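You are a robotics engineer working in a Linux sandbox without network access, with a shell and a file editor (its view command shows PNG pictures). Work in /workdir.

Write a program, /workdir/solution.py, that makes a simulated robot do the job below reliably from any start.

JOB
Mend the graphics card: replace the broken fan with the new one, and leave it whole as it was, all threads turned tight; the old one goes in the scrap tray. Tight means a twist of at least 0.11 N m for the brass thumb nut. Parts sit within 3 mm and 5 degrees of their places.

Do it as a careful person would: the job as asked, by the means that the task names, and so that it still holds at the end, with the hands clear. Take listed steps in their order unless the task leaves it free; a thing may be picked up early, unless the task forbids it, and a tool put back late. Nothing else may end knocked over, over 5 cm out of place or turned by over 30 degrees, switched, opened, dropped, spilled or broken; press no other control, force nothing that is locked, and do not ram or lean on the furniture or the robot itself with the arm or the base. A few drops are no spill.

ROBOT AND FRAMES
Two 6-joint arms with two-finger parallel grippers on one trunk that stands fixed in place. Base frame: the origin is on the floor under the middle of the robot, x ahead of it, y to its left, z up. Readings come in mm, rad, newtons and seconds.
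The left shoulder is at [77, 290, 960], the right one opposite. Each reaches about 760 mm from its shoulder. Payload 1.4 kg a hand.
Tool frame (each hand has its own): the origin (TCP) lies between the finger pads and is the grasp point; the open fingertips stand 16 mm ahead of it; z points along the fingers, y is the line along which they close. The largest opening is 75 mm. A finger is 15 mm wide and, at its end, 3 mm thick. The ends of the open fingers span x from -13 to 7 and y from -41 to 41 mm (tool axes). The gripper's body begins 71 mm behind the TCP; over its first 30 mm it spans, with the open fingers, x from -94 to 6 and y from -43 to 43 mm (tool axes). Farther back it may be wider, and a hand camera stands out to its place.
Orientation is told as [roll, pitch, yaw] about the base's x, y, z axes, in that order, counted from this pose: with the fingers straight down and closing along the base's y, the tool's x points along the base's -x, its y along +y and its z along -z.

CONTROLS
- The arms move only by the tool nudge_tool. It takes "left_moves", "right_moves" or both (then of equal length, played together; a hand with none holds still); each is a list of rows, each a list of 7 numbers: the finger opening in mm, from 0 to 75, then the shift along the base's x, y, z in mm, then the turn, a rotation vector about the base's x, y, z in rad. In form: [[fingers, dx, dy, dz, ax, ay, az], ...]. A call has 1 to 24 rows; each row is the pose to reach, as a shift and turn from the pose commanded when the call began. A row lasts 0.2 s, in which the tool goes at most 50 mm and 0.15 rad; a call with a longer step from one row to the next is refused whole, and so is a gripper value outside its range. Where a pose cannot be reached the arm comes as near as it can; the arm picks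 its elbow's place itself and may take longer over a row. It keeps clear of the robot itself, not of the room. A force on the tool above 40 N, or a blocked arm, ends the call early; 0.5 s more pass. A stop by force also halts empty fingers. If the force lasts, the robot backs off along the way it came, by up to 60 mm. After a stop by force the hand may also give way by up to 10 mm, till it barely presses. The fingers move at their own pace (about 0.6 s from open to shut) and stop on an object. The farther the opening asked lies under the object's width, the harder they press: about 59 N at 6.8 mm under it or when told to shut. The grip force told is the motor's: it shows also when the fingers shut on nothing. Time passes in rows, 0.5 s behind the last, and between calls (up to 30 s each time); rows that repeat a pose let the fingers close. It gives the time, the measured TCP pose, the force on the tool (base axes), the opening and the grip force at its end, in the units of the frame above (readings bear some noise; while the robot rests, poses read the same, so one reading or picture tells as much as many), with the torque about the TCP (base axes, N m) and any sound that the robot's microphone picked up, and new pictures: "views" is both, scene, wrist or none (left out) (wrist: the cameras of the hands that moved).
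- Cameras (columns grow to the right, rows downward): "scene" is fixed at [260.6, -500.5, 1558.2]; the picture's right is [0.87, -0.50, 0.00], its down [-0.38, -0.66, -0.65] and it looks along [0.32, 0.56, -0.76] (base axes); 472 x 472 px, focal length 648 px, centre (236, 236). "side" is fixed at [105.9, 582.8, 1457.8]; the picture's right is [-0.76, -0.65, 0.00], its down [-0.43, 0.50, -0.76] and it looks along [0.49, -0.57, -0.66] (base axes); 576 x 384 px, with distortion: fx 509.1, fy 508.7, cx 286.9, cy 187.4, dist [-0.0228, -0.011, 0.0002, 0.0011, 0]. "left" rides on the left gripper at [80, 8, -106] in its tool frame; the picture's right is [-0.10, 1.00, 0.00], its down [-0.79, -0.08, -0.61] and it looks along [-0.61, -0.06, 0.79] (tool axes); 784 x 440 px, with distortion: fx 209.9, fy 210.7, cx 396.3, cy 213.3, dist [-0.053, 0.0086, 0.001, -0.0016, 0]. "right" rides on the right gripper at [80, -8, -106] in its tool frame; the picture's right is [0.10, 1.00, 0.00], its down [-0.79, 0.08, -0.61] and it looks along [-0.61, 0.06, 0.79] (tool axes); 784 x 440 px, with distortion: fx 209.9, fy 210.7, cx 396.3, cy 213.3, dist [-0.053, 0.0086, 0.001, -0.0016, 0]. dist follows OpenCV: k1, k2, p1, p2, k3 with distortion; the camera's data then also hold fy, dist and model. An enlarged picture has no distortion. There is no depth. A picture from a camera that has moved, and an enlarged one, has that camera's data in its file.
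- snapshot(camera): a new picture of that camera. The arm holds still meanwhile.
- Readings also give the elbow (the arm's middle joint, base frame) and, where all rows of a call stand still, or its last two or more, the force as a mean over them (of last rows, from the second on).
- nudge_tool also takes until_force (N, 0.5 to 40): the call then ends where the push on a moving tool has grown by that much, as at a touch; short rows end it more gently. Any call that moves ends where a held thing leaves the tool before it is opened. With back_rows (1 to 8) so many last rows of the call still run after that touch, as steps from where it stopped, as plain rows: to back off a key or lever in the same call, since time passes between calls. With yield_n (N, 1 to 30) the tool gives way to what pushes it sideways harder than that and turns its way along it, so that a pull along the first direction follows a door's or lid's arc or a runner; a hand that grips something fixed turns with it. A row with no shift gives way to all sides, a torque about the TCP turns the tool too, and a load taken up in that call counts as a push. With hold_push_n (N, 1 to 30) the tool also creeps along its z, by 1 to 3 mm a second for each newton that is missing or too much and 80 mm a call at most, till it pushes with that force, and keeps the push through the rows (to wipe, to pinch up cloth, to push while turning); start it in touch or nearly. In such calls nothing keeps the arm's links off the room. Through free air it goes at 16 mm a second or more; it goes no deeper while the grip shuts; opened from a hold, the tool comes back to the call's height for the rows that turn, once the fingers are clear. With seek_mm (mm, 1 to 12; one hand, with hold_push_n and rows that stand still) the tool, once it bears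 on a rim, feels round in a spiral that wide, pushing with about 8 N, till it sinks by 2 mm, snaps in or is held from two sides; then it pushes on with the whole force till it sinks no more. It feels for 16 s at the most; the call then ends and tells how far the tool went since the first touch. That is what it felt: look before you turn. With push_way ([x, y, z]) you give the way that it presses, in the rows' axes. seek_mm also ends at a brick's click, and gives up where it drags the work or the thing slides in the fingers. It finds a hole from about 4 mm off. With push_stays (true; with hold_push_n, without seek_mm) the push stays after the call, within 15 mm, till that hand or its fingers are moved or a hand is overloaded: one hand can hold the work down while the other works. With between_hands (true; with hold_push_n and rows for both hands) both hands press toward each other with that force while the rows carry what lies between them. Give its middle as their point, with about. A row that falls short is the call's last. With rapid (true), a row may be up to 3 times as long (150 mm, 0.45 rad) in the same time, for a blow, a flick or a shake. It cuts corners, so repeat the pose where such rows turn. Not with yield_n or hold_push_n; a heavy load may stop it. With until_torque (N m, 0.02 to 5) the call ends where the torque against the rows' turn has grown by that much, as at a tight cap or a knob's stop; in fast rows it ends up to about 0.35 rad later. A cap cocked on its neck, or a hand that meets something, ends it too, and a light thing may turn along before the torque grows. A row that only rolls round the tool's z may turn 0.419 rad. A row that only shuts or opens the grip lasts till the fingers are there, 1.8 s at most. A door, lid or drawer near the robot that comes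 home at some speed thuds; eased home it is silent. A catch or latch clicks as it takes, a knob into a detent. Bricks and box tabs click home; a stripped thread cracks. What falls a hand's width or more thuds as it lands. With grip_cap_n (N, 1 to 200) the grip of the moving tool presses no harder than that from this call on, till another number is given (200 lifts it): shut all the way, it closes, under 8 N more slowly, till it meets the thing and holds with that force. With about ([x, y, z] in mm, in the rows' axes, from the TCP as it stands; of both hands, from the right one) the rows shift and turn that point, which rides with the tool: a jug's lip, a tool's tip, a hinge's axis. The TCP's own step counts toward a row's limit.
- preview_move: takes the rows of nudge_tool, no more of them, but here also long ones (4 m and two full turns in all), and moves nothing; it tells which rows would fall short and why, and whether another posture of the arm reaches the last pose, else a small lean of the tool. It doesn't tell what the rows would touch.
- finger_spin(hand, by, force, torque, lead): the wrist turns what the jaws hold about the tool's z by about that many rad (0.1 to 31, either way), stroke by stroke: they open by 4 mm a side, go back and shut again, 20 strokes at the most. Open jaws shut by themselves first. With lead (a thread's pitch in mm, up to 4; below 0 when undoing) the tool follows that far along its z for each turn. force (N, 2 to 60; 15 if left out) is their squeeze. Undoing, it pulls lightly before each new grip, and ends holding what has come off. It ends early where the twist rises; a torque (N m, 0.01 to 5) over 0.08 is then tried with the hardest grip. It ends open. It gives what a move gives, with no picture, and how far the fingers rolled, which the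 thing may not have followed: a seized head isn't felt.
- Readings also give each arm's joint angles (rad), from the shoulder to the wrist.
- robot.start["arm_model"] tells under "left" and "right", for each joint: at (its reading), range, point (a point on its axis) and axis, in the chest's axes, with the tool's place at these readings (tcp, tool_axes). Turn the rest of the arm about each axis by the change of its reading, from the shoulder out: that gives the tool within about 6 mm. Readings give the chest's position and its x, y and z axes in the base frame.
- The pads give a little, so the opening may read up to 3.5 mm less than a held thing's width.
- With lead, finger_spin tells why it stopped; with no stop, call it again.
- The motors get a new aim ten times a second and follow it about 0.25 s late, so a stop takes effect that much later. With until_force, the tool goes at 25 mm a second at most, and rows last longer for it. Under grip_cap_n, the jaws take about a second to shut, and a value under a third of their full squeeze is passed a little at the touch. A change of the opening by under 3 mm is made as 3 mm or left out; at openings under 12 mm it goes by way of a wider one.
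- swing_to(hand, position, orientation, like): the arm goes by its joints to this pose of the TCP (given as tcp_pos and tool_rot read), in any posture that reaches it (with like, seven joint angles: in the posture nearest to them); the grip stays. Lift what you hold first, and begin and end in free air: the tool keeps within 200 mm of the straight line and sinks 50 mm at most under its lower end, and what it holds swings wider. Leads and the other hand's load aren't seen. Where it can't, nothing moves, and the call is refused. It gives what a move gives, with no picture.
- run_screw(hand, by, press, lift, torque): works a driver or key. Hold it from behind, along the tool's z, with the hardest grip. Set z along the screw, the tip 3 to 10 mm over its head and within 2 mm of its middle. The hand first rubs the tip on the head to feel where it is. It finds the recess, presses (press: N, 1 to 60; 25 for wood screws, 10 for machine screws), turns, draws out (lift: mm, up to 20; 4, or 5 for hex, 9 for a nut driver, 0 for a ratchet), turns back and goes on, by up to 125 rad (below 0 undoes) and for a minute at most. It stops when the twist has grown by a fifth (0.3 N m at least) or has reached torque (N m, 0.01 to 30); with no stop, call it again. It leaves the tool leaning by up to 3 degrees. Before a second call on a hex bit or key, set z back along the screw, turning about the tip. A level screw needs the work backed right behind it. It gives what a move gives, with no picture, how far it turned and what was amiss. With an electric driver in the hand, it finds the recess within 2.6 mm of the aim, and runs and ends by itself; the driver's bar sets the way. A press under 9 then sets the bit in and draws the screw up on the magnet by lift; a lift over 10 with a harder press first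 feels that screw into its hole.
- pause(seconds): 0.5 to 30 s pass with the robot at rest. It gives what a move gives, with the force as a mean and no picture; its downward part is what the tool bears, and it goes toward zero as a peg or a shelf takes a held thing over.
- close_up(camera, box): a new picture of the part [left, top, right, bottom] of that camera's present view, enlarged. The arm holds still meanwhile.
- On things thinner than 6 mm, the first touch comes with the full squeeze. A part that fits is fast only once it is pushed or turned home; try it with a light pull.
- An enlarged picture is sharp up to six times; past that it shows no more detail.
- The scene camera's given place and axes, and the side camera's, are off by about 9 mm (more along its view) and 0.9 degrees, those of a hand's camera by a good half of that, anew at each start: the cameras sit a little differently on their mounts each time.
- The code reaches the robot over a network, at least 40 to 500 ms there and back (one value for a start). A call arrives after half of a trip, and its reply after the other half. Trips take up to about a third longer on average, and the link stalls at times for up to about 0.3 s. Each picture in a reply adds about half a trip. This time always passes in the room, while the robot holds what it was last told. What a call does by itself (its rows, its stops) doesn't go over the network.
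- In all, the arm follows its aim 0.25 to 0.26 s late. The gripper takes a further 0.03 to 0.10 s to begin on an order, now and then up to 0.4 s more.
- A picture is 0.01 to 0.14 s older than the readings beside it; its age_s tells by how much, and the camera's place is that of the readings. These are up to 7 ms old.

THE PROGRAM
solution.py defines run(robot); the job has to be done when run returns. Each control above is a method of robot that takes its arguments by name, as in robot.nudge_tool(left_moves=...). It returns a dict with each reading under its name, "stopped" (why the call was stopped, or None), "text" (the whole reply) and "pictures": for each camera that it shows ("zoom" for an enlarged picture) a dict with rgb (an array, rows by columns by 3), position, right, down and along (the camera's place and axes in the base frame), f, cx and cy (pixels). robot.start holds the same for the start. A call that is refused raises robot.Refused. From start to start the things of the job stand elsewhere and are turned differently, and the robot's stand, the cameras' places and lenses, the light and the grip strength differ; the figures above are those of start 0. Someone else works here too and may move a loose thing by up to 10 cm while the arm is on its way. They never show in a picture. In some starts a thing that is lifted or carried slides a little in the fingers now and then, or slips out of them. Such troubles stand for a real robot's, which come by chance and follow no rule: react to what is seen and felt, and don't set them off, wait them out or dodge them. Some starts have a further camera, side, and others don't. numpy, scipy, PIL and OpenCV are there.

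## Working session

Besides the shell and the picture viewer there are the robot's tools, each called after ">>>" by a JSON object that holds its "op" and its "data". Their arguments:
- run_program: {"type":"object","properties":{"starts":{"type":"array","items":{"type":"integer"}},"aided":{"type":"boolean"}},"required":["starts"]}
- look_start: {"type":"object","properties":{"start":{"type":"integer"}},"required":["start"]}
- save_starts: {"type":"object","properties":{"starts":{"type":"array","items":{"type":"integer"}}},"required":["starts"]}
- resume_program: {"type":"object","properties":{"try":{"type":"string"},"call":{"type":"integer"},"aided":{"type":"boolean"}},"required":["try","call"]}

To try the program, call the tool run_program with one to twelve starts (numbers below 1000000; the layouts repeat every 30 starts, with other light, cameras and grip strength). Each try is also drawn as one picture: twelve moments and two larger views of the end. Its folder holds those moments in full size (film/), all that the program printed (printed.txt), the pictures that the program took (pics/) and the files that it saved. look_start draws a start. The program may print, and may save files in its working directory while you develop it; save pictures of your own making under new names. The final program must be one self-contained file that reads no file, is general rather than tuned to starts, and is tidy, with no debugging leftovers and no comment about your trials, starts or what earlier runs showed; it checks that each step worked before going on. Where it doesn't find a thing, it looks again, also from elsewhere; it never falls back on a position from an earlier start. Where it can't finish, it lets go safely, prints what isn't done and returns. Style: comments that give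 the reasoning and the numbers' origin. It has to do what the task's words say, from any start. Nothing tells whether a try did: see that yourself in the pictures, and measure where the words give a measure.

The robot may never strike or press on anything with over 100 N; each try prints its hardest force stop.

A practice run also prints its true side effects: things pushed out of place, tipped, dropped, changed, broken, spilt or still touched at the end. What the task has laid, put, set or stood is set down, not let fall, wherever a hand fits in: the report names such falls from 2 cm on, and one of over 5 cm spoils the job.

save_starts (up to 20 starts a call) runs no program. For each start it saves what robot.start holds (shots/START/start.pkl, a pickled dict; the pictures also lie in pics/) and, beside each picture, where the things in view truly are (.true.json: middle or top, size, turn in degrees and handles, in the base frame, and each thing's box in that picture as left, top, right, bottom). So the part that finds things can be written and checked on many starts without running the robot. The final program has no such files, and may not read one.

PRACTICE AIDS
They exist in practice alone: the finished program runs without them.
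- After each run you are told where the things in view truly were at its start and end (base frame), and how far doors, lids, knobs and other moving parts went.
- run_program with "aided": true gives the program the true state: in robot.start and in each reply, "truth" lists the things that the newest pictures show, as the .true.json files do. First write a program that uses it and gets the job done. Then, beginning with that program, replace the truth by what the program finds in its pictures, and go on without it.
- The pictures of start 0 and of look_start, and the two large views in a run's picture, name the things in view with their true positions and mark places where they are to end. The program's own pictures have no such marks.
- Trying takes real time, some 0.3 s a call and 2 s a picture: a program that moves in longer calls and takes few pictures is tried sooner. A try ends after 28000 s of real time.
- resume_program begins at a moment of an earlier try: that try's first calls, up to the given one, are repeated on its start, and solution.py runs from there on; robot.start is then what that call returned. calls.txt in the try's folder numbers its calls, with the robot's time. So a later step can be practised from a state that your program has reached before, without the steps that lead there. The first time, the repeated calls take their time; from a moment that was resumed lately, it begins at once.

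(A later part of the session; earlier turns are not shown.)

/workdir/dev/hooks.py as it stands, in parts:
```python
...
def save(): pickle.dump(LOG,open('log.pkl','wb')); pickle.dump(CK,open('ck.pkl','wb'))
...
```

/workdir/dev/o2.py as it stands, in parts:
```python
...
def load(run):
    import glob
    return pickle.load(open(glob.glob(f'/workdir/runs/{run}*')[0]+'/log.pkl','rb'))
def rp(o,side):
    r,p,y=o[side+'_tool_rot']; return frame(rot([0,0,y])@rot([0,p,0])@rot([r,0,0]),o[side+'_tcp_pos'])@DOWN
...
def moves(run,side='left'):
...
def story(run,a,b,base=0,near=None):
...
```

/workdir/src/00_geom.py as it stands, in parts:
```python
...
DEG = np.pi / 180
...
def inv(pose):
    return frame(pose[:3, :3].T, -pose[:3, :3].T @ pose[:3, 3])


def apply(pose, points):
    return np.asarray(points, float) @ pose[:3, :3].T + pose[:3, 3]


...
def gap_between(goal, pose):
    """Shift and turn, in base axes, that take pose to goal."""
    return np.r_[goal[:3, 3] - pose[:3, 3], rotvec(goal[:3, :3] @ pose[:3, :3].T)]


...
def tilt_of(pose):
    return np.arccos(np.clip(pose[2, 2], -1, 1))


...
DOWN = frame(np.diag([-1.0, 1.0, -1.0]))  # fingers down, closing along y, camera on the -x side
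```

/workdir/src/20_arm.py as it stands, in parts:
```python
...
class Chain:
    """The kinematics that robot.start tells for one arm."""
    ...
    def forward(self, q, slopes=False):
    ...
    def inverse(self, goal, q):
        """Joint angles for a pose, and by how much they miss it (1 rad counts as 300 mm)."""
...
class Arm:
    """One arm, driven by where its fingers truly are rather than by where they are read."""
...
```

```bash
cd /workdir && f(){ grep -v "fit \|travelled\|settle" runs/$1/trace.txt | cut -c1-${2:-165}; }; f 019_start0 | sed -n '/CHECKPOINT screw on/,$p' | sed -n '6,46p'; python3 -c "
exec(open('dev/o2.py').read())
L=load('019_start14'); print(L[119][2]['text'])"
```

```text
[128 271.2]   picked [ 472.1  144.5  775.  -132.3    1. ] F [0.5, 0.4, -3.8] T [-0.02, -0.04, 0.01] gap 14.3 lead [ 0.1 -2.2 -0.5  0.2  0.1 -0.1]
[131 278.1]    on card e card's end [  3.6  17.6  19.8  -0.8  -0.1 134.4] truth@131 [359, 159, 780, -47, 0] [465, 70, 800, -164, 1]
[136 284.3]    on card e card's end [  1.4  18.8  -0.    0.2  -0.4 134.7] truth@136 [359, 159, 780, -47, 0] [465, 73, 780, -164, 0]
[139 288.8]    on card e card's end [ -2.1   9.4   5.6   0.3  -0.3 136.3] truth@139 [359, 159, 780, -47, 0] [455, 68, 786, -162, 0]
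[142 291.2]    on card e card's end [ -1.2  -2.5  12.3  -0.3   1.1 135.7] truth@142 [359, 159, 780, -48, 0] [445, 58, 792, -164, 1]
[145 293.6]    on card e card's end [  2.    1.7   9.2  -0.3  -0.6 135.2] truth@145 [359, 159, 780, -48, 0] [451, 58, 789, -164, 1]
[148 295.8]    on card e card's end [ -2.4  -1.7   9.3   0.4   1.1 135.2] truth@148 [359, 159, 780, -48, 0] [445, 59, 789, -164, 1]
[151 298.1]    on card e card's end [  1.1   1.3   9.8  -0.   -0.3 134.6] truth@151 [359, 159, 780, -48, 0] [450, 59, 790, -165, 0]
[153 299.4]    on card e card's end [  0.1  -0.1  10.3  -0.2  -0.4 137.4] truth@153 [359, 159, 780, -48, 0] [448, 58, 790, -162, 0]
[155 302.8]    on card e card's end [ -0.1  -0.    5.   -0.6  -0.7 137.9] truth@155 [359, 158, 780, -48, 0] [448, 58, 785, -162, 0]
[156 307.5]    turned False (np.float64(-0.9999491960636968), 0.12) roll -2.0 F [5.0, -5.4, 0.3] T [0.0, 0.04, 0.09] gap 14.3 lead [-0.2 -1.4  1.3 -1.5 -0.9 -1. ]
[159 314.4]    rise 4.92 pred 4.57 stud [443.1  63.5] yaw [-47.1   0.1] cd [0. 0.] truth@159 [359, 158, 780, -48, 0] [448, 58, 785, 140, 0]
[162 323.4]    turned False (-4.0, 0.23) roll -1.99 F [4.1, -5.1, -0.3] T [-0.1, -0.03, 0.06] gap 14.6 lead [-0.2 -1.   0.3 -0.2 -0.3 -1.1]
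[165 330.3]    rise 4.37 pred 4.06 stud [443.   62.6] yaw [-45.8   0.1] cd [-0.3 -0.4] truth@165 [357, 155, 780, -47, 0] [448, 57, 784, -88, 0]
[169 341.5]    turned False (-4.0, 0.23) roll -1.99 F [2.6, -4.6, -1.5] T [-0.24, -0.27, 0.05] gap 14.3 lead [-0.7 -1.6  1.  -0.8  1.1 -1.2]
[172 348.3]    rise 3.91 pred 3.55 stud [441.2  60.4] yaw [-46.2   0.1] cd [-0.3  0.3] truth@172 [355, 154, 780, -47, 0] [446, 55, 784, 44, 0]
[175 357.0]    turned False (-4.0, 0.23) roll -2.02 F [4.1, -4.2, 0.2] T [-0.19, -0.17, 0.06] gap 14.3 lead [-0.5 -1.3  1.  -0.8 -0.  -1.1]
[178 363.8]    rise 3.35 pred 3.04 stud [441.4  58.5] yaw [-44.6   0.1] cd [1.  1.8] truth@178 [353, 150, 780, -46, 0] [446, 53, 783, 174, 0]
[181 368.3]    reply stopped in row 7 (left hand): the torque grew by the amount asked; the commanded pose is now the measured one ['stopped in row 7 (left hand): th
[181 368.3]    turned True (-4.0, 0.23) roll 1.62 F [5.8, -2.2, 1.6] T [-0.04, 0.02, -0.06] gap 14.6 lead [0. 0. 0. 0. 0. 0.]
[183 373.3]    rise 3.1 pred 2.54 stud [441.1  58.6] yaw [-44.7   0.1] cd [0.8 3.1] truth@183 [353, 149, 780, -46, 0] [446, 53, 783, 157, 0]
[187 382.7]    turned False (-4.0, 0.23) roll -1.92 F [3.7, -5.6, -0.5] T [-0.34, -0.18, 0.06] gap 14.3 lead [-0.9 -2.2  2.1 -1.4  1.5 -5.8]
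[190 389.6]    rise 2.81 pred 2.03 stud [441.   56.3] yaw [-45.3   0.3] cd [1.1 3.1] truth@190 [353, 149, 780, -47, 0] [445, 51, 783, -69, 0]
[198 402.6]    turned False (-4.0, 0.23) roll -1.91 F [4.7, -5.1, -0.7] T [-0.06, -0.03, 0.06] gap 14.6 lead [-0.4 -1.9  1.4 -0.7 -0.2 -5.4]
[201 409.5]    rise 2.29 pred 1.52 stud [441.8  59.6] yaw [-44.2   0.1] cd [1.1 4. ] truth@201 [353, 150, 780, -45, 0] [446, 54, 782, 64, 0]
[205 418.6]    turned False (-4.0, 0.23) roll -1.92 F [3.9, -4.4, 0.6] T [-0.28, -0.12, 0.09] gap 14.3 lead [-0.7 -1.9  2.  -0.9  0.9 -6. ]
[208 425.5]    rise 1.59 pred 1.01 stud [442.1  58.9] yaw [-44.1   0.1] cd [0.6 1.7] truth@208 [353, 149, 780, -45, 0] [447, 54, 782, -160, 0]
[215 437.3]    turned False (-4.0, 0.23) roll -1.9 F [4.3, -4.7, -0.4] T [-0.26, -0.07, 0.1] gap 14.3 lead [-0.7 -1.9  1.9 -0.8  1.  -5.6]
[218 444.2]    rise 1.16 pred 0.5 stud [442.5  58.2] yaw [-43.4   0.1] cd [0.4 2.2] truth@218 [352, 147, 780, -45, 0] [448, 53, 781, -27, 0]
[226 465.4]    turned False (-4.0, 0.07) roll -1.89 F [5.3, -5.2, -1.8] T [0.01, 0.03, 0.11] gap 14.3 lead [-0.4 -2.3  2.4 -1.1  0.1 -5.2]
[229 472.3]    rise 0.65 pred 0.0 stud [445.5  57.5] yaw [-43.1   0.5] cd [0.1 2.7] truth@229 [353, 147, 780, -44, 0] [449, 53, 781, 110, 0]
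[242 497.7]    turned False (-4.0, 0.07) roll -1.88 F [5.2, -4.9, -0.2] T [-0.1, -0.04, 0.1] gap 14.3 lead [-0.4 -2.3  2.4 -1.  -0.1 -5.4]
[245 504.6]    rise 0.17 pred 0.0 stud [446.   58.9] yaw [-42.6   0.2] cd [-2.   3.2] truth@245 [354, 146, 780, -44, 0] [451, 54, 780, -117, 0]
[258 532.2]    turned False (-4.0, 0.07) roll -1.89 F [5.3, -3.2, -0.1] T [-0.02, -0.13, 0.35] gap 14.3 lead [ 0.4 -1.8  1.5 -1.9 -2.4 -7.3]
[265 539.0]   scan left card True [ 464.1  122.5  772.  -122.8    0. ] truth@265 [473, 121, 763, -124, 0]
[265 539.0] TROUBLE the card is not where it was
[266 542.9]    reply None ['left hand out of reach, approached as far as the arm can: row 1 (row 1: joint 6 at its end (1 is at the shoulder); short by 12.0 mm and 0
[270 550.5]    saw card [ 465.   126.3  772.1 -123.3    0.1] learnt truth@270 [471, 121, 763, -125, 0]
[274 555.1]    rise 0.04 pred 0.0 stud [427.4  71. ] yaw [-123.1    0.2] cd [0. 0.] truth@274 [509, 176, 780, -125, 0] [432, 66, 780, 80, 0]
[277 574.1]    turned False (-4.0, 0.07) roll -1.99 F [4.9, -8.1, -1.9] T [0.09, 0.15, 0.36] gap 14.3 lead [-1.2 -1.   0.8  1.6  1.4 -1.6]
[283 579.5]   scan left card True [403.7   1.5 772.   62.8   0. ] truth@283 [404, -7, 763, 61, 0]
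time_s: 230.7
left_tcp_pos: [364.1, 315.1, 795.4]
left_tool_rot: [0.052, -0.007, 1.505]
left_contact_force: [3.4, 1.3, 1.9]
left_wrist_torque: [-0.1, -0.37, -0.06]
left_finger_gap: 14.6
left_grip_force: 49.8
left_joint angles: [-0.18, 0.438, 0.0, 2.077, 0.675, 1.59, 1.326]
left_elbow: [190.0, 323.2, 1198.9]
right_tcp_pos: [276.6, -356.9, 957.3]
right_tool_rot: [-0.003, -0.052, 0.304]
right_contact_force: [-0.5, -0.1, 0.5]
right_wrist_torque: [0.02, 0.01, 0.02]
right_finger_gap: 75.0
right_grip_force: 0.1
right_joint angles: [-0.18, -0.077, 0.0, 1.981, 1.189, 1.55, -0.483]
right_elbow: [59.9, -299.9, 1222.9]
left joints allow a turn about the tool's z of: [3.665, -0.524]
chest position: [-0.0, -0.0, 960.0]
chest axes: [[1.0, 0.0, 0.0001], [0.0, 1.0, 0.0], [-0.0001, 0.0, 1.0]]
stopped in row 7 (left hand): the torque grew by the amount asked; the commanded pose is now the measured one
```

```bash
cd /workdir && f(){ grep -v "fit \|travelled\|settle" runs/$1/trace.txt | cut -c1-${2:-165}; }; f 019_start21 | sed -n '/CHECKPOINT screw on/,$p' | sed -n '6,32p'; echo; f 019_start3 | sed -n '/CHECKPOINT screw on/,$p' | grep -v "on card" | sed -n '6,60p' | cut -c1-150
```

```text
[101 235.8]   picked [ 425.2  276.7  778.5 -174.1    0.5] F [-0.6, -1.1, -3.7] T [0.0, -0.08, 0.01] gap 14.6 lead [ 0.1 -1.6 -1.   0.9 -0.  -0.1]
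[103 238.7]    on card  the bracket [  4.   19.8  22.   -0.2   0.3 -90.2] truth@103 [440, 199, 801, -53, 0] [428, 68, 780, -86, 0]
[106 243.7]    on card  the bracket [  0.   19.    1.4   0.6  -0.1 -90.2] truth@106 [439, 203, 780, -53, 0] [428, 68, 780, -86, 0]
[109 248.1]    on card  the bracket [ -0.   -0.3  10.3  -0.2   0.2 -89.5] truth@109 [419, 202, 791, -52, 0] [428, 68, 780, -86, 0]
[111 251.4]    on card  the bracket [ -0.6  -1.8   7.9  -0.3   0.4 -89.6] truth@111 [418, 202, 788, -52, 0] [428, 68, 780, -86, 0]
[113 253.5]    on card  the bracket [ -0.9  -2.9   9.1  -0.6   0.3 -89.6] truth@113 [417, 203, 789, -52, 1] [428, 68, 780, -86, 0]
[115 254.8]    on card  the bracket [  0.5   0.6  12.4   0.4   0.8 -89.3] truth@115 [420, 201, 793, -52, 1] [428, 68, 780, -86, 0]
[118 257.0]    on card  the bracket [ -0.4  -0.6   9.4  -0.1   0.6 -89.9] truth@118 [419, 202, 790, -53, 0] [428, 68, 780, -86, 0]
[120 258.4]    on card  the bracket [  0.3  -1.1   9.5   0.1   0.1 -90.8] truth@120 [418, 202, 790, -54, 0] [428, 68, 780, -86, 0]
[123 260.6]    on card  the bracket [  0.   -0.3  11.4   0.4   0.3 -91.5] truth@123 [419, 202, 792, -54, 0] [428, 68, 780, -86, 0]
[125 264.2]    on card  the bracket [ -0.   -0.1   4.7   0.7   0.7 -91.2] truth@125 [420, 202, 785, -54, 0] [428, 68, 780, -86, 0]
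[126 271.5]    reply stopped in row 22 (left hand): the torque grew by the amount asked; the commanded pose is now the measured one ['stopped in row 22 (left hand): 
[126 271.5]    turned True (np.float64(-2.291036201655837), 0.12) roll -1.76 F [-1.8, 1.0, 0.0] T [0.23, 0.2, -0.1] gap 14.6 lead [0. 0. 0. 0. 0. 0.]
[128 276.4]    rise 4.55 pred 4.41 stud [431.2 201.3] yaw [-87.3   0.1] cd [0. 0.] truth@128 [420, 202, 785, -171, 0] [428, 68, 780, -86, 0]
[132 285.3]    turned False (-4.0, 0.23) roll -1.95 F [5.3, -2.0, -2.0] T [-0.13, -0.24, 0.05] gap 14.6 lead [-0.5 -1.3  1.  -0.7  0.1 -2.9]
[134 290.2]    rise 3.88 pred 3.9 stud [430.4 201.4] yaw [-87.5   0.4] cd [-0.3 -0.3] truth@134 [420, 202, 784, -39, 0] [428, 68, 780, -87, 0]
[137 298.3]    turned False (-4.0, 0.23) roll -1.97 F [3.5, -2.5, -1.1] T [-0.12, -0.26, 0.07] gap 14.6 lead [-0.5 -1.3  1.1 -1.   0.5 -2.9]
[139 303.2]    rise 3.3 pred 3.39 stud [430.5 201.6] yaw [-87.5   0.4] cd [ 0.3 -0.4] truth@139 [420, 202, 784, 94, 0] [428, 68, 780, -87, 0]
[142 311.3]    turned False (-4.0, 0.23) roll -1.96 F [4.8, -3.5, -1.1] T [-0.12, -0.08, 0.1] gap 14.3 lead [-0.6 -1.3  0.8 -0.7  0.8 -2.9]
[144 316.4]    rise 2.76 pred 2.88 stud [430.5 201.8] yaw [-87.4   0.4] cd [ 0.2 -0.5] truth@144 [420, 202, 783, -135, 0] [428, 68, 780, -87, 0]
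[147 325.4]    turned False (-4.0, 0.23) roll -1.95 F [4.0, -2.0, -0.6] T [-0.21, -0.18, 0.1] gap 14.6 lead [-0.4 -1.1  1.1 -0.5  0.6 -3.2]
[149 330.5]    rise 2.41 pred 2.37 stud [431.4 202.2] yaw [-87.9   0.5] cd [ 0.2 -0.7] truth@149 [421, 203, 783, -1, 0] [428, 69, 780, -87, 0]
[152 338.7]    turned False (-4.0, 0.23) roll -1.95 F [4.5, -2.2, -1.4] T [-0.21, -0.18, 0.05] gap 14.3 lead [-0.6 -1.2  0.6 -0.3  0.6 -3.1]
[154 343.6]    rise 1.9 pred 1.86 stud [431.1 202.4] yaw [-87.7   0.5] cd [-0.5 -1. ] truth@154 [421, 203, 782, 131, 0] [428, 69, 780, -87, 0]
[156 352.9]    turned False (-4.0, 0.23) roll -1.94 F [4.0, -1.6, -0.5] T [-0.03, -0.16, 0.05] gap 14.6 lead [-0.4 -1.2  1.  -0.8 -0.5 -3.1]
[158 357.8]    rise 1.32 pred 1.35 stud [431.  202.3] yaw [-87.6   0.5] cd [-0.3 -1.1] truth@158 [421, 203, 782, -96, 0] [428, 69, 780, -87, 0]
[162 366.5]    turned False (-4.0, 0.23) roll -1.96 F [3.3, -2.0, -1.2] T [-0.24, -0.22, 0.1] gap 14.3 lead [-0.5 -1.2  0.9 -0.7  0.7 -3. ]

[98 235.4]   picked [439.  234.8 777.2 161.7   1. ] F [-0.3, 0.9, -3.6] T [-0.01, -0.04, 0.0] gap 14.4 lead [ 0.2 -1.9 -0.6  0.2  0.1  0.1]
[155 305.2]    reply stopped in row 15 (left hand): the torque grew by the amount asked; the commanded pose is now the measured one ['stopped in row 1
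[155 305.2]    turned True (np.float64(-2.032051208010514), 0.12) roll -1.13 F [-2.1, 2.1, -0.7] T [-0.14, 0.21, -0.07] gap 14.2 lead [0. 0. 0. 0. 0. 
[157 310.2]    rise 4.38 pred 4.44 stud [439.  154.5] yaw [-108.6    0.2] cd [0. 0.] truth@157 [434, 156, 785, -162, 0] [391, 30, 780, -109, 0]
[160 318.9]    turned False (-4.0, 0.23) roll -1.98 F [4.8, -1.9, -0.8] T [-0.21, -0.15, 0.05] gap 14.2 lead [-0.4 -1.6  1.3 -0.9 -1.1 -2.8]
[162 324.2]    rise 3.91 pred 3.93 stud [441.6 155.5] yaw [-109.6    0.3] cd [ 0.7 -0.7] truth@162 [437, 157, 784, -26, 0] [392, 31, 780, -110, 0]
[167 335.4]    turned False (-4.0, 0.23) roll -1.95 F [4.3, -3.0, 0.4] T [-0.25, -0.13, 0.07] gap 14.6 lead [-0.3 -1.6  1.6 -1.4 -0.4 -2.8]
[169 340.6]    rise 3.64 pred 3.42 stud [441.9 155.8] yaw [-109.8    0. ] cd [-1.1 -1.4] truth@169 [437, 157, 784, 108, 0] [392, 31, 780, -110, 0]
[172 349.6]    turned False (-4.0, 0.23) roll -1.97 F [4.5, -2.1, -0.6] T [-0.18, -0.18, 0.04] gap 14.2 lead [-0.2 -1.6  1.4 -0.9 -0.7 -2.7]
[174 354.6]    rise 3.11 pred 2.91 stud [444.  155.6] yaw [-110.1    0.1] cd [-1.4 -1.7] truth@174 [438, 157, 783, -119, 0] [392, 31, 780, -110, 0]
[178 364.5]    turned False (-4.0, 0.23) roll -1.95 F [4.7, -2.7, -0.9] T [-0.19, -0.15, 0.09] gap 14.6 lead [-0.3 -1.6  1.7 -1.3 -0.7 -3. ]
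[180 369.6]    rise 2.62 pred 2.4 stud [443.7 155.3] yaw [-110.4    0.1] cd [-2.8 -1.5] truth@180 [439, 157, 783, 15, 0] [392, 32, 780, -110, 0]
[183 378.9]    turned False (-4.0, 0.23) roll -1.98 F [4.8, -2.1, 0.0] T [-0.16, -0.15, 0.05] gap 14.4 lead [-0.2 -1.6  1.4 -0.7 -0.9 -2.8]
[185 384.0]    rise 2.07 pred 1.89 stud [444.8 155.9] yaw [-110.7    0.1] cd [-2.6 -1.3] truth@185 [440, 157, 782, 153, 0] [392, 32, 780, -111, 0]
[188 392.4]    turned False (-4.0, 0.23) roll -1.96 F [2.5, -2.1, -1.2] T [-0.2, -0.21, 0.03] gap 14.6 lead [-0.2 -1.4  1.6 -1.2 -0.3 -2.6]
[190 397.6]    rise 1.53 pred 1.39 stud [445.2 155.9] yaw [-110.8    0.1] cd [-3.3 -1.7] truth@190 [440, 157, 782, -72, 0] [393, 32, 780, -111, 0]
[196 409.8]    turned False (-4.0, 0.23) roll -1.97 F [4.3, -2.1, -0.3] T [-0.31, -0.13, 0.09] gap 14.2 lead [-0.3 -1.7  1.7 -1.1  0.4 -2.9]
[198 414.9]    rise 1.09 pred 0.88 stud [444.6 156.2] yaw [-110.6    0.1] cd [-3.6 -1.7] truth@198 [440, 158, 781, 76, 0] [393, 32, 780, -111, 0]
[203 435.3]    turned False (-4.0, 0.07) roll -1.97 F [4.7, -2.0, -0.5] T [-0.1, -0.19, 0.06] gap 14.2 lead [-0.3 -2.   1.8 -1.3 -0.3 -2.5]
[205 440.4]    rise 0.57 pred 0.37 stud [444.5 156.2] yaw [-110.5    0. ] cd [-3.2 -1.9] truth@205 [440, 158, 781, -150, 0] [393, 32, 780, -111, 0]
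[210 460.2]    turned False (-4.0, 0.07) roll -1.97 F [4.9, -3.0, -1.1] T [-0.18, -0.14, 0.05] gap 14.4 lead [-0.2 -1.8  1.6 -1.   0.2 -2.4]
[212 465.2]    rise 0.18 pred 0.0 stud [444.7 156.3] yaw [-110.6    0. ] cd [-3.2 -1.9] truth@212 [440, 158, 780, -19, 0] [393, 32, 780, -111, 0]
[216 478.8]    reply stopped in row 9 (left hand): the torque grew by the amount asked; the commanded pose is now the measured one ['stopped in row 9 
[216 478.8]    turned True (-4.0, 0.07) roll 0.04 F [-0.5, 0.0, -0.9] T [-0.04, -0.03, -0.17] gap 14.2 lead [0. 0. 0. 0. 0. 0.]
[216 478.8]   tighten F [-0.5, 0.0, -0.9] T [-0.04, -0.03, -0.17] gap 14.2 lead [0. 0. 0. 0. 0. 0.]
[217 478.8]    card turned 0.2 q7 1.45 F [-0.5, 0.0, -0.9] T [-0.04, -0.03, -0.17] gap 14.2 lead [0. 0. 0. 0. 0. 0.]
[219 481.0]    card turned 0.11 q7 1.51 F [3.3, -0.4, 0.2] T [-0.03, 0.03, -0.05] gap 14.2 lead [ 0.   0.1 -0.1  0.1 -0.  -1.1]
[221 483.1]    card turned 0.07 q7 1.37 F [3.1, -1.5, 0.7] T [0.04, 0.03, 0.08] gap 14.2 lead [ 0.   0.1 -0.1  0.2 -0.  -1.9]
[223 485.3]    card turned 0.07 q7 1.25 F [-4.7, 0.7, -0.6] T [0.12, -0.12, 0.16] gap 14.2 lead [ 0.   0.  -0.1  0.   0.1 -2.8]
[225 487.4]    card turned 0.05 q7 0.84 F [0.1, -1.7, 0.3] T [0.23, 0.0, 0.23] gap 14.2 lead [-0.1  0.1 -0.1  0.1 -0.  -3.4]
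[227 489.5]    card turned -0.43 q7 -0.23 F [0.8, -1.0, 0.6] T [0.27, -0.08, 0.23] gap 14.2 lead [-0.1  0.1 -0.1  0.2  0.1 -3.3]
[229 491.7]    card turned -0.5 q7 -0.87 F [1.8, -2.6, 1.5] T [0.18, -0.06, 0.24] gap 14.2 lead [-0.   0.1 -0.2  0.2  0.2 -3.7]
[231 493.8]    card turned -1.12 q7 -2.22 F [1.3, -2.1, 1.8] T [0.18, -0.08, 0.22] gap 14.2 lead [ 0.   0.  -0.1  0.1  0.3 -3.3]
[233 496.0]    card turned -1.41 q7 -3.0 F [-2.2, -0.9, -0.1] T [0.11, -0.12, 0.25] gap 14.2 lead [-0.1  0.1 -0.2  0.1  0.3 -3.6]
[235 498.0]    card turned -2.0 q7 -4.08 F [-1.1, -0.2, 0.1] T [0.2, -0.08, 0.24] gap 14.2 lead [-0.1  0.  -0.  -0.   0.4 -3.5]
[237 503.6] CHECKPOINT take the hands clear
```

```bash
cd /workdir && cat > t7.py <<'E'
exec(open('dev/o2.py').read())
for run in ('018_start14','018_start3','019_start14'):
    ch,M=moves(run); rows=[]
    for m in M:
        o=m['o']
        if o['stopped']: break
        J=ch.forward(m['q1'],True)[1].copy(); J[:3]/=1000
        w=np.r_[o['left_contact_force'],o['left_wrist_torque']]
        rows.append(np.r_[np.degrees(m['c1']-m['q1']),J.T@w,w, o['left_finger_gap']])
    R=np.array(rows); print(run,len(R))
    for j in range(6):
        A=np.c_[R[:,j],np.ones(len(R))]; c,res,*_=np.linalg.lstsq(A,R[:,6+j],rcond=None); print(' joint',j,'k Nm/deg',c.round(3),'res',(A@c-R[:,6+j]).std().round(3),'lead sd',R[:,j].std().round(2))
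    A=np.c_[R[:,5],np.ones(len(R))]; c=np.linalg.lstsq(A,R[:,17],rcond=None)[0]; print(' Tz on lead',c.round(3),(A@c-R[:,17]).std().round(3))
for run in ('019_start0','019_start21'):
    L=load(run); print(run,set(k for n,kw,o in L for k in o if not k.startswith(('left_','right_','chest'))))
E
python3 t7.py
```

```text
018_start14 230
 joint 0 k Nm/deg [-0.79  0.04] res 0.253 lead sd 0.29
 joint 1 k Nm/deg [-0.37 -0.08] res 0.597 lead sd 1.13
 joint 2 k Nm/deg [-1.21 -0.34] res 0.691 lead sd 0.55
 joint 3 k Nm/deg [ 0.19 -0.05] res 0.717 lead sd 0.57
 joint 4 k Nm/deg [-0.11  0.05] res 0.177 lead sd 0.53
 joint 5 k Nm/deg [-0.02  0.01] res 0.11 lead sd 0.73
 Tz on lead [-0.07  0.01] 0.028
018_start3 110
 joint 0 k Nm/deg [-0.96  0.05] res 0.278 lead sd 0.28
 joint 1 k Nm/deg [-0.37 -0.23] res 0.812 lead sd 1.32
 joint 2 k Nm/deg [-1.06 -0.62] res 0.817 lead sd 0.76
 joint 3 k Nm/deg [ 0.35 -0.36] res 0.825 lead sd 0.69
 joint 4 k Nm/deg [-0.07  0.02] res 0.149 lead sd 0.58
 joint 5 k Nm/deg [-0.02 -0.01] res 0.156 lead sd 0.73
 Tz on lead [-0.07  0.  ] 0.033
019_start14 74
 joint 0 k Nm/deg [-0.79  0.05] res 0.22 lead sd 0.35
 joint 1 k Nm/deg [-0.45 -0.27] res 0.548 lead sd 1.09
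 joint 2 k Nm/deg [-1.13 -0.2 ] res 0.711 lead sd 0.49
 joint 3 k Nm/deg [-0.18 -0.26] res 0.667 lead sd 0.65
 joint 4 k Nm/deg [-0.17  0.06] res 0.206 lead sd 0.67
 joint 5 k Nm/deg [-0.01 -0.01] res 0.098 lead sd 0.78
 Tz on lead [-0.07  0.01] 0.031
019_start0 {'pictures', '2.17 times; it has an f, cx and cy of its own', '2.30 times; it has an f, cx and cy of its own', 'taken', '1.97 times; it has an f, cx and cy of its own', '1.52 times; it has an f, cx and cy of its own', '1.38 times; it has an f, cx and cy of its own', '6.32 times; it has an f, cx and cy of its own', '2.19 times; it has an f, cx and cy of its own', '2.43 times; it has an f, cx and cy of its own', '1.99 times; it has an f, cx and cy of its own', '4.30 times; it has an f, cx and cy of its own', '1.50 times; it has an f, cx and cy of its own', '1.86 times; it has an f, cx and cy of its own', '2.26 times; it has an f, cx and cy of its own', 'text', '1.96 times; it has an f, cx and cy of its own', 'stopped in row 7 (left hand)', 'left hand out of reach, approached as far as the arm can', '5.61 times; it has an f, cx and cy of its own', '2.01 times; it has an f, cx and cy of its own', '1.57 times; it has an f, cx and cy of its own', '0.94 times; it has an f, cx and cy of its own', '1.33 times; it has an f, cx and cy of its own', '2.21 times; it has an f, cx and cy of its own', '1.13 times; it has an f, cx and cy of its own', 'heard', '1.24 times; it has an f, cx and cy of its own', '4.75 times; it has an f, cx and cy of its own', '2.18 times; it has an f, cx and cy of its own', "right joints allow a turn about the tool's z of", "left joints allow a turn about the tool's z of", '1.26 times; it has an f, cx and cy of its own', '2.42 times; it has an f, cx and cy of its own', '2.16 times; it has an f, cx and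 cy of its own', '1.88 times; it has an f, cx and cy of its own', '1.59 times; it has an f, cx and cy of its own', '3.25 times; it has an f, cx and cy of its own', '1.74 times; it has an f, cx and cy of its own', '1.48 times; it has an f, cx and cy of its own', '3.87 times; it has an f, cx and cy of its own', '2.13 times; it has an f, cx and cy of its own', '0.93 times; it has an f, cx and cy of its own', '1.90 times; it has an f, cx and cy of its own', '2.25 times; it has an f, cx and cy of its own', '1.95 times; it has an f, cx and cy of its own', '6.51 times; it has an f, cx and cy of its own', 'stopped in row 5 (left hand)', '1.91 times; it has an f, cx and cy of its own', '1.04 times; it has an f, cx and cy of its own', '2.14 times; it has an f, cx and cy of its own', '2.08 times; it has an f, cx and cy of its own', '2.12 times; it has an f, cx and cy of its own', 'truth', '2.15 times; it has an f, cx and cy of its own', '1.69 times; it has an f, cx and cy of its own', '2.03 times; it has an f, cx and cy of its own', '1.58 times; it has an f, cx and cy of its own', '1.60 times; it has an f, cx and cy of its own', '1.98 times; it has an f, cx and cy of its own', '7.45 times; it has an f, cx and cy of its own', '4.05 times; it has an f, cx and cy of its own', '1.66 times; it has an f, cx and cy of its own', 'stopped', '1.64 times; it has an f, cx and cy of its own', '2.11 times; it has an f, cx and cy of its own', '2.06 times; it has an f, cx and cy of its own', '2.49 times; it has an f, cx and cy of its own', '1.94 times; it has an f, cx and cy of its own', '6.19 times; it has an f, cx and cy of its own', '2.05 times; it has an f, cx and cy of its own', 'time_s'}
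019_start21 {'pictures', 'taken', '1.76 times; it has an f, cx and cy of its own', '2.19 times; it has an f, cx and cy of its own', '1.18 times; it has an f, cx and cy of its own', '4.30 times; it has an f, cx and cy of its own', '1.80 times; it has an f, cx and cy of its own', '1.86 times; it has an f, cx and cy of its own', '1.50 times; it has an f, cx and cy of its own', 'text', '1.40 times; it has an f, cx and cy of its own', '0.94 times; it has an f, cx and cy of its own', '1.29 times; it has an f, cx and cy of its own', '2.10 times; it has an f, cx and cy of its own', '1.70 times; it has an f, cx and cy of its own', '1.36 times; it has an f, cx and cy of its own', '6.05 times; it has an f, cx and cy of its own', '1.33 times; it has an f, cx and cy of its own', '5.46 times; it has an f, cx and cy of its own', '2.04 times; it has an f, cx and cy of its own', '1.85 times; it has an f, cx and cy of its own', '1.24 times; it has an f, cx and cy of its own', '1.78 times; it has an f, cx and cy of its own', '1.23 times; it has an f, cx and cy of its own', '1.61 times; it has an f, cx and cy of its own', '1.20 times; it has an f, cx and cy of its own', '1.51 times; it has an f, cx and cy of its own', '1.73 times; it has an f, cx and cy of its own', "right joints allow a turn about the tool's z of", "left joints allow a turn about the tool's z of", '1.26 times; it has an f, cx and cy of its own', '0.95 times; it has an f, cx and cy of its own', '2.50 times; it has an f, cx and cy of its own', '1.88 times; it has an f, cx and cy of its own', '1.74 times; it has an f, cx and cy of its own', '3.20 times; it has an f, cx and cy of its own', '1.83 times; it has an f, cx and cy of its own', '1.48 times; it has an f, cx and cy of its own', '1.31 times; it has an f, cx and cy of its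 own', '1.67 times; it has an f, cx and cy of its own', '0.93 times; it has an f, cx and cy of its own', '1.79 times; it has an f, cx and cy of its own', '1.32 times; it has an f, cx and cy of its own', '1.16 times; it has an f, cx and cy of its own', 'stopped in row 22 (left hand)', '2.12 times; it has an f, cx and cy of its own', '1.46 times; it has an f, cx and cy of its own', '1.63 times; it has an f, cx and cy of its own', 'truth', '2.15 times; it has an f, cx and cy of its own', '7.43 times; it has an f, cx and cy of its own', '1.60 times; it has an f, cx and cy of its own', '5.82 times; it has an f, cx and cy of its own', '5.04 times; it has an f, cx and cy of its own', '1.77 times; it has an f, cx and cy of its own', 'stopped', '1.64 times; it has an f, cx and cy of its own', '1.22 times; it has an f, cx and cy of its own', '1.89 times; it has an f, cx and cy of its own', '1.56 times; it has an f, cx and cy of its own', '4.50 times; it has an f, cx and cy of its own', '2.05 times; it has an f, cx and cy of its own', '1.81 times; it has an f, cx and cy of its own', 'time_s'}
```

```bash
cd /workdir && grep -n "heard" runs/019_start*/trace.txt | cut -c1-220; f(){ grep -v "fit \|travelled\|settle" runs/$1/trace.txt | cut -c1-${2:-165}; }; f 019_start21 | grep -B9 -m1 TROUBLE; python3 -c "
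exec(open('dev/o2.py').read())
L=load('019_start0'); last=None
for i,(n,k,o) in enumerate(L):
    for t in o.get('truth') or []:
        if t['name'] in('new fan','scrap tray') and 'centre' in t:
            c=(t['name'],[int(x) for x in t['centre']])
            if c not in (last or []): print(i+1,c); last=(last or [])+[c]
"
```

```text
runs/019_start0/trace.txt:248:[290 601.4]    reply None ['heard: thud']
[158 357.8]    rise 1.32 pred 1.35 stud [431.  202.3] yaw [-87.6   0.5] cd [-0.3 -1.1] truth@158 [421, 203, 782, -96, 0] [428, 69, 780, -87, 0]
[162 366.5]    turned False (-4.0, 0.23) roll -1.96 F [3.3, -2.0, -1.2] T [-0.24, -0.22, 0.1] gap 14.3 lead [-0.5 -1.2  0.9 -0.7  0.7 -3. ]
[164 371.4]    rise 0.92 pred 0.84 stud [430.9 202.5] yaw [-87.6   0.4] cd [-0.2 -1.1] truth@164 [421, 203, 781, 38, 0] [428, 69, 780, -87, 0]
[168 391.0]    turned False (-4.0, 0.07) roll -1.95 F [5.4, -4.3, -2.0] T [0.16, 0.24, 0.06] gap 14.3 lead [-0.3 -1.2  0.7 -0.6 -0.8 -2.3]
[170 395.9]    rise 0.4 pred 0.33 stud [431.  202.6] yaw [-87.7   0.5] cd [-0.1 -1.2] truth@170 [421, 203, 781, 169, 0] [428, 69, 780, -87, 0]
[173 412.0]    turned False (-4.0, 0.07) roll -1.94 F [4.6, -2.6, -1.1] T [0.17, 0.12, 0.16] gap 14.3 lead [-0.3 -1.3  0.8 -0.6 -0.7 -2.7]
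[175 416.9]    rise 0.06 pred 0.0 stud [431.1 202.5] yaw [-87.8   0.4] cd [-0.2 -1.3] truth@175 [421, 203, 780, -58, 0] [428, 69, 780, -87, 0]
[181 438.5]    turned False (-4.0, 0.07) roll -1.92 F [4.9, -4.7, -0.7] T [0.04, 0.06, 0.4] gap 14.3 lead [-0.7 -1.4  1.1 -0.3  0.5 -4.8]
[185 443.4]    saw card [ 383.6  148.   771.1 -132.7    0.2] learnt truth@185 [375, 148, 763, -132, 0]
[185 443.4] TROUBLE the card has moved
1 ('new fan', [358, -89, 745])
1 ('scrap tray', [570, -150, 753])
276 ('scrap tray', [562, -163, 753])
277 ('new fan', [309, -47, 745])
277 ('scrap tray', [562, -165, 753])
290 ('new fan', [229, 7, 51])
```

```bash
cd /workdir && cat > t8.py <<'E'
exec(open('dev/o2.py').read())
import os
for run in ('018_start14','019_start14','019_start0','019_start3','019_start21'):
    L=load(run); n=int(run.split('start')[1]); st=pickle.load(open(f"shots/{n%30}/start.pkl",'rb'))
    ch=Chain(st['arm_model']['left'],st['chest position'])
    rq=lambda o:ch.inverse(rp(o,'left'),np.array(o['left_joint angles'])[Chain.JOINTS])[0]
    last=None;prev=None;A=[];B=[];D=[]
    for i,(nm,k,o) in enumerate(L):
        if 'left_tcp_pos' in o: last=o
        if nm=='nudge_tool' and len(k.get('left_moves',[]))>1: prev=None
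        if nm=='close_up' and k['camera']=='left':
            f=[f for f in k['fits'] if f['name']=='card' and f['ok']]
            if not f: continue
            q=rq(last); ql=ch.inverse(k['tool'],q)[0]; cur=dict(q=q,ql=ql,tool=k['tool'],card=k['pose']@f[-1]['pose'],gap=k['gap'])
            if prev and abs(cur['q']-prev['q']).max()>1e-4:
                dplay=(cur['q']-prev['q'])-(cur['ql']-prev['ql'])
                # true tool motion minus believed = -(card drift), at the tcp
                M=prev['card']@inv(cur['card']); e=gap_between(M@cur['tool'],cur['tool'])
                J=ch.forward(q,True)[1]; W=np.r_[[1/.2]*3,[1/(.2*DEG)]*3]
                A.append(W[:,None]*J*dplay); B.append(W*e)
            prev=cur
    A=np.concatenate(A);B=np.concatenate(B); x=np.linalg.lstsq(A,B,rcond=None)[0]; sd=np.sqrt(np.diag(np.linalg.pinv(A.T@A)))*(B-A@x).std()
    print(run,len(B)//6,'true play deg',np.degrees(Arm.PLAY*(1-x)).round(2),'sd',np.degrees(Arm.PLAY*sd).round(2),'res',B.reshape(-1,6).std(0).round(1),(B-A@x).reshape(-1,6).std(0).round(1))
story('019_start0',135,153)
E
python3 t8.py | cut -c1-200
```

```text
Traceback (most recent call last):
  File "/workdir/t8.py", line 12, in <module>
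    f=[f for f in k['fits'] if f['name']=='card' and f['ok']]
                  ~^^^^^^^^
KeyError: 'fits'
```

```bash
cd /workdir && sed -i "s/k\['fits'\]/k.get('fits',[])/" t8.py && python3 t8.py | cut -c1-200
```

```text
018_start14 9 true play deg [ 0.14 -0.01  0.01  0.08  0.09  0.05] sd [0.01 0.01 0.01 0.02 0.02 0.03] res [3.  2.1 1.2 1.  1.2 1.2] [1.5 1.4 0.7 0.6 1.  0.3]
019_start14 3 true play deg [0.16 0.01 0.   0.08 0.13 0.06] sd [0.02 0.01 0.01 0.01 0.05 0.03] res [3.1 0.7 0.5 0.2 1.1 0.7] [0.4 0.1 0.2 0.1 0.5 0. ]
019_start0 5 true play deg [ 0.12 -0.    0.09  0.1  -0.01 -0.1 ] sd [0.04 0.03 0.04 0.03 0.04 0.16] res [6.1 2.5 3.1 0.8 1.7 1.6] [2.7 2.1 3.1 0.8 0.4 1. ]
019_start3 14 true play deg [ 0.18  0.   -0.03  0.02  0.03 -0.16] sd [0.05 0.01 0.01 0.01 0.12 0.05] res [5.6 3.2 4.1 0.4 1.2 2.7] [2.6 1.2 3.2 0.3 0.6 1.2]
019_start21 4 true play deg [ 0.15  0.03 -0.02  0.09  0.1   0.05] sd [0.02 0.01 0.01 0.03 0.03 0.05] res [2.8 0.9 2.3 0.2 0.9 0.7] [0.4 0.4 1.2 0.1 0.3 0.2]
135 11r 284.3 [463.1  66.6 795.4] q7 -0.965 gap 14.3 F [-2.4, -0.1, 5.9] Tz 0.07 | nut [465, 73, 780] -164/0 card [396, 115, 760] -47/0  []
137  8r 287.1 [461.2  67.8 806.5] q7 -0.967 gap 14.3 F [-1.0, 0.1, -2.8] Tz -0.02 | nut [462, 73, 789] -164/1 card [396, 115, 760] -47/0  []
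138  5r 288.8 [452.3  59.  802.8] q7 -0.922 gap 14.3 F [10.0, -4.3, -1.9] Tz -0.03 | nut [455, 68, 786] -162/0 card [396, 114, 760] -48/0  []
140  1r 290.2 [442.7  43.7 810.5] q7 -0.923 gap 14.3 F [2.3, -2.2, -2.1] Tz -0.02 | nut [446, 52, 793] -165/1 card [395, 113, 760] -48/0  []
141  1r 291.2 [443.3  51.5 808.6] q7 -0.923 gap 14.3 F [-1.7, 1.4, -1.3] Tz 0.03 | nut [445, 57, 792] -164/1 card [395, 113, 760] -48/0  []
143  1r 292.5 [445.7  51.3 808.3] q7 -0.93 gap 14.3 F [-4.0, 1.7, 2.2] Tz 0.04 | nut [448, 58, 792] -164/0 card [395, 113, 760] -48/0  []
144  1r 293.6 [447.4  50.9 805.1] q7 -0.93 gap 14.3 F [-4.7, 4.2, 1.7] Tz -0.05 | nut [450, 58, 789] -164/0 card [395, 113, 760] -48/0  []
146  1r 294.9 [443.8  50.5 806.1] q7 -0.93 gap 14.3 F [3.4, -2.0, -1.8] Tz -0.06 | nut [447, 59, 789] -164/1 card [395, 113, 760] -48/0  []
147  1r 295.8 [442.4  51.4 806.4] q7 -0.93 gap 14.3 F [2.8, -1.6, -2.0] Tz -0.03 | nut [445, 59, 789] -164/1 card [395, 113, 760] -48/0  []
149  1r 297.2 [445.6  51.5 807.3] q7 -0.93 gap 14.3 F [1.6, -1.2, -2.8] Tz 0.0 | nut [447, 60, 790] -164/1 card [395, 113, 760] -48/0  []
150  1r 298.1 [447.2  50.4 806.6] q7 -0.941 gap 14.3 F [-5.4, 4.2, -0.4] Tz 0.03 | nut [450, 59, 790] -165/0 card [395, 113, 760] -48/0  []
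152  1r 299.4 [445.6  50.  807.4] q7 -0.897 gap 14.3 F [2.5, -0.4, -2.4] Tz -0.07 | nut [448, 58, 790] -162/0 card [395, 113, 760] -48/0  []
```

```bash
cd /workdir && cat > t9.py <<'E'
exec(open('dev/o2.py').read())
import os
R=[]
for run in ('017_start10','017_start14','017_start9','018_start0','018_start21','018_start3','018_start14','019_start14','019_start0','019_start3','019_start21'):
    ch,M=moves(run)
    for m in M:
        o=m['o']
        if o['stopped'] or any('out of reach' in k for k in o): break
        T=ch.forward(m['q1']); w=apply(T,ch.wrist); reach=np.linalg.norm(w[:2]-ch.foot)
        if m['n']>23 or tilt_of(T@DOWN)>0.2 or T[2,3]<770 or T[2,3]>900: continue
        R.append(np.r_[np.degrees(m['q1']-m['q0']),np.degrees(m['c1']-m['q1']),reach,m['n'],o['left_finger_gap'],int(run.split('start')[1])])
R=np.array(R); np.save('/tmp/R.npy',R)
for j in range(6):
  for one in (1,0):
    for sgn in (1,-1):
        s=(R[:,j]*sgn>0.12)&(R[:,6+j]*sgn>0)&((R[:,13]==1)==one)&((R[:,14]>20)|(R[:,13]==1))
        out=[]
        for lo,hi in ((250,330),(330,380),(380,420),(420,470)):
            t=s&(R[:,12]>=lo)&(R[:,12]<hi); out.append(f'{np.median(R[t,6+j]):5.2f}±{1.48*np.median(abs(R[t,6+j]-np.median(R[t,6+j]))):.2f}({t.sum():3d})' if t.sum()>2 else '      -       ')
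        print(j,'1row' if one else 'long',f'{sgn:2d}',*out,' model',round(np.degrees(sgn*Arm.DEAD_BAND[j]+Arm.BIAS[j]),2))
E
python3 t9.py 2>&1 | cut -c1-200
```

```text
0 1row  1  0.59±0.09( 13)  0.50±0.14( 12)  0.38±0.09(  5)  0.50±0.04(  5)  model 0.4
0 1row -1       -        -0.35±0.09(  6)       -        -0.38±0.03(  3)  model -0.24
0 long  1  0.23±0.18( 14)  0.25±0.16( 41)  0.21±0.12( 10)  0.31±0.08( 21)  model 0.4
0 long -1 -0.30±0.20( 12) -0.18±0.15( 23) -0.33±0.12( 15) -0.28±0.19( 27)  model -0.24
1 1row  1  1.11±0.10( 11)  1.04±0.18( 23)  1.20±0.12( 22)  1.13±0.16( 19)  model 1.14
1 1row -1 -1.06±0.28( 33) -1.33±0.17( 62) -1.51±0.22( 59) -1.70±0.18( 59)  model -1.34
1 long  1  0.90±0.17( 35)  1.06±0.14( 75)  0.80±0.27( 37)  1.14±0.45( 34)  model 1.14
1 long -1 -1.11±0.24( 15) -1.17±0.25( 62) -1.40±0.17( 15) -1.58±0.35( 30)  model -1.34
2 1row  1  0.16±0.15(  5)  0.58±0.21(  9)  0.76±0.08(  4)  0.52±0.29( 10)  model 0.62
2 1row -1       -        -0.86±0.20( 14) -1.25±0.14(  5) -0.79±0.16(  9)  model -0.7
2 long  1  0.32±0.23( 31)  0.38±0.22(109)  0.43±0.36( 53)  0.61±0.37( 31)  model 0.62
2 long -1 -0.70±0.26( 15) -0.90±0.33( 59) -0.95±0.20( 16) -0.81±0.44( 35)  model -0.7
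3 1row  1  0.72±0.21( 10)  0.65±0.21( 33)  0.70±0.19( 41)  0.63±0.23( 45)  model 0.64
3 1row -1 -0.60±0.20( 13) -0.66±0.19( 39) -0.71±0.23( 38) -0.71±0.32( 49)  model -0.56
3 long  1  0.44±0.09( 11)  0.49±0.22( 57)  0.59±0.15( 13)  0.45±0.27( 33)  model 0.64
3 long -1 -0.49±0.19( 31) -0.51±0.29(114) -0.47±0.24( 55) -0.51±0.27( 50)  model -0.56
4 1row  1  0.85±0.15(  9)  0.80±0.21( 33)  0.77±0.15( 30)  0.76±0.18( 42)  model 0.74
4 1row -1 -0.68±0.14( 20) -0.73±0.14( 68) -0.70±0.16( 62) -0.67±0.16( 57)  model -0.7
4 long  1  0.61±0.10( 26)  0.56±0.37( 63)  0.28±0.21( 20)  0.56±0.15( 19)  model 0.74
4 long -1 -0.55±0.15( 11) -0.58±0.20( 42) -0.48±0.22( 20) -0.61±0.23( 25)  model -0.7
5 1row  1  0.91±0.13( 25)  0.82±0.15( 54)  0.74±0.15( 52)  0.73±0.16( 64)  model 0.78
5 1row -1 -0.65±0.10( 19) -0.70±0.14( 52) -0.72±0.18( 40) -0.76±0.19( 62)  model -0.74
5 long  1  0.62±0.12( 18)  0.62±0.15( 44)  0.50±0.22(  8)  0.49±0.21( 37)  model 0.78
5 long -1 -0.52±0.18( 36) -0.54±0.19(115) -0.52±0.24( 57) -0.56±0.20( 39)  model -0.74
```

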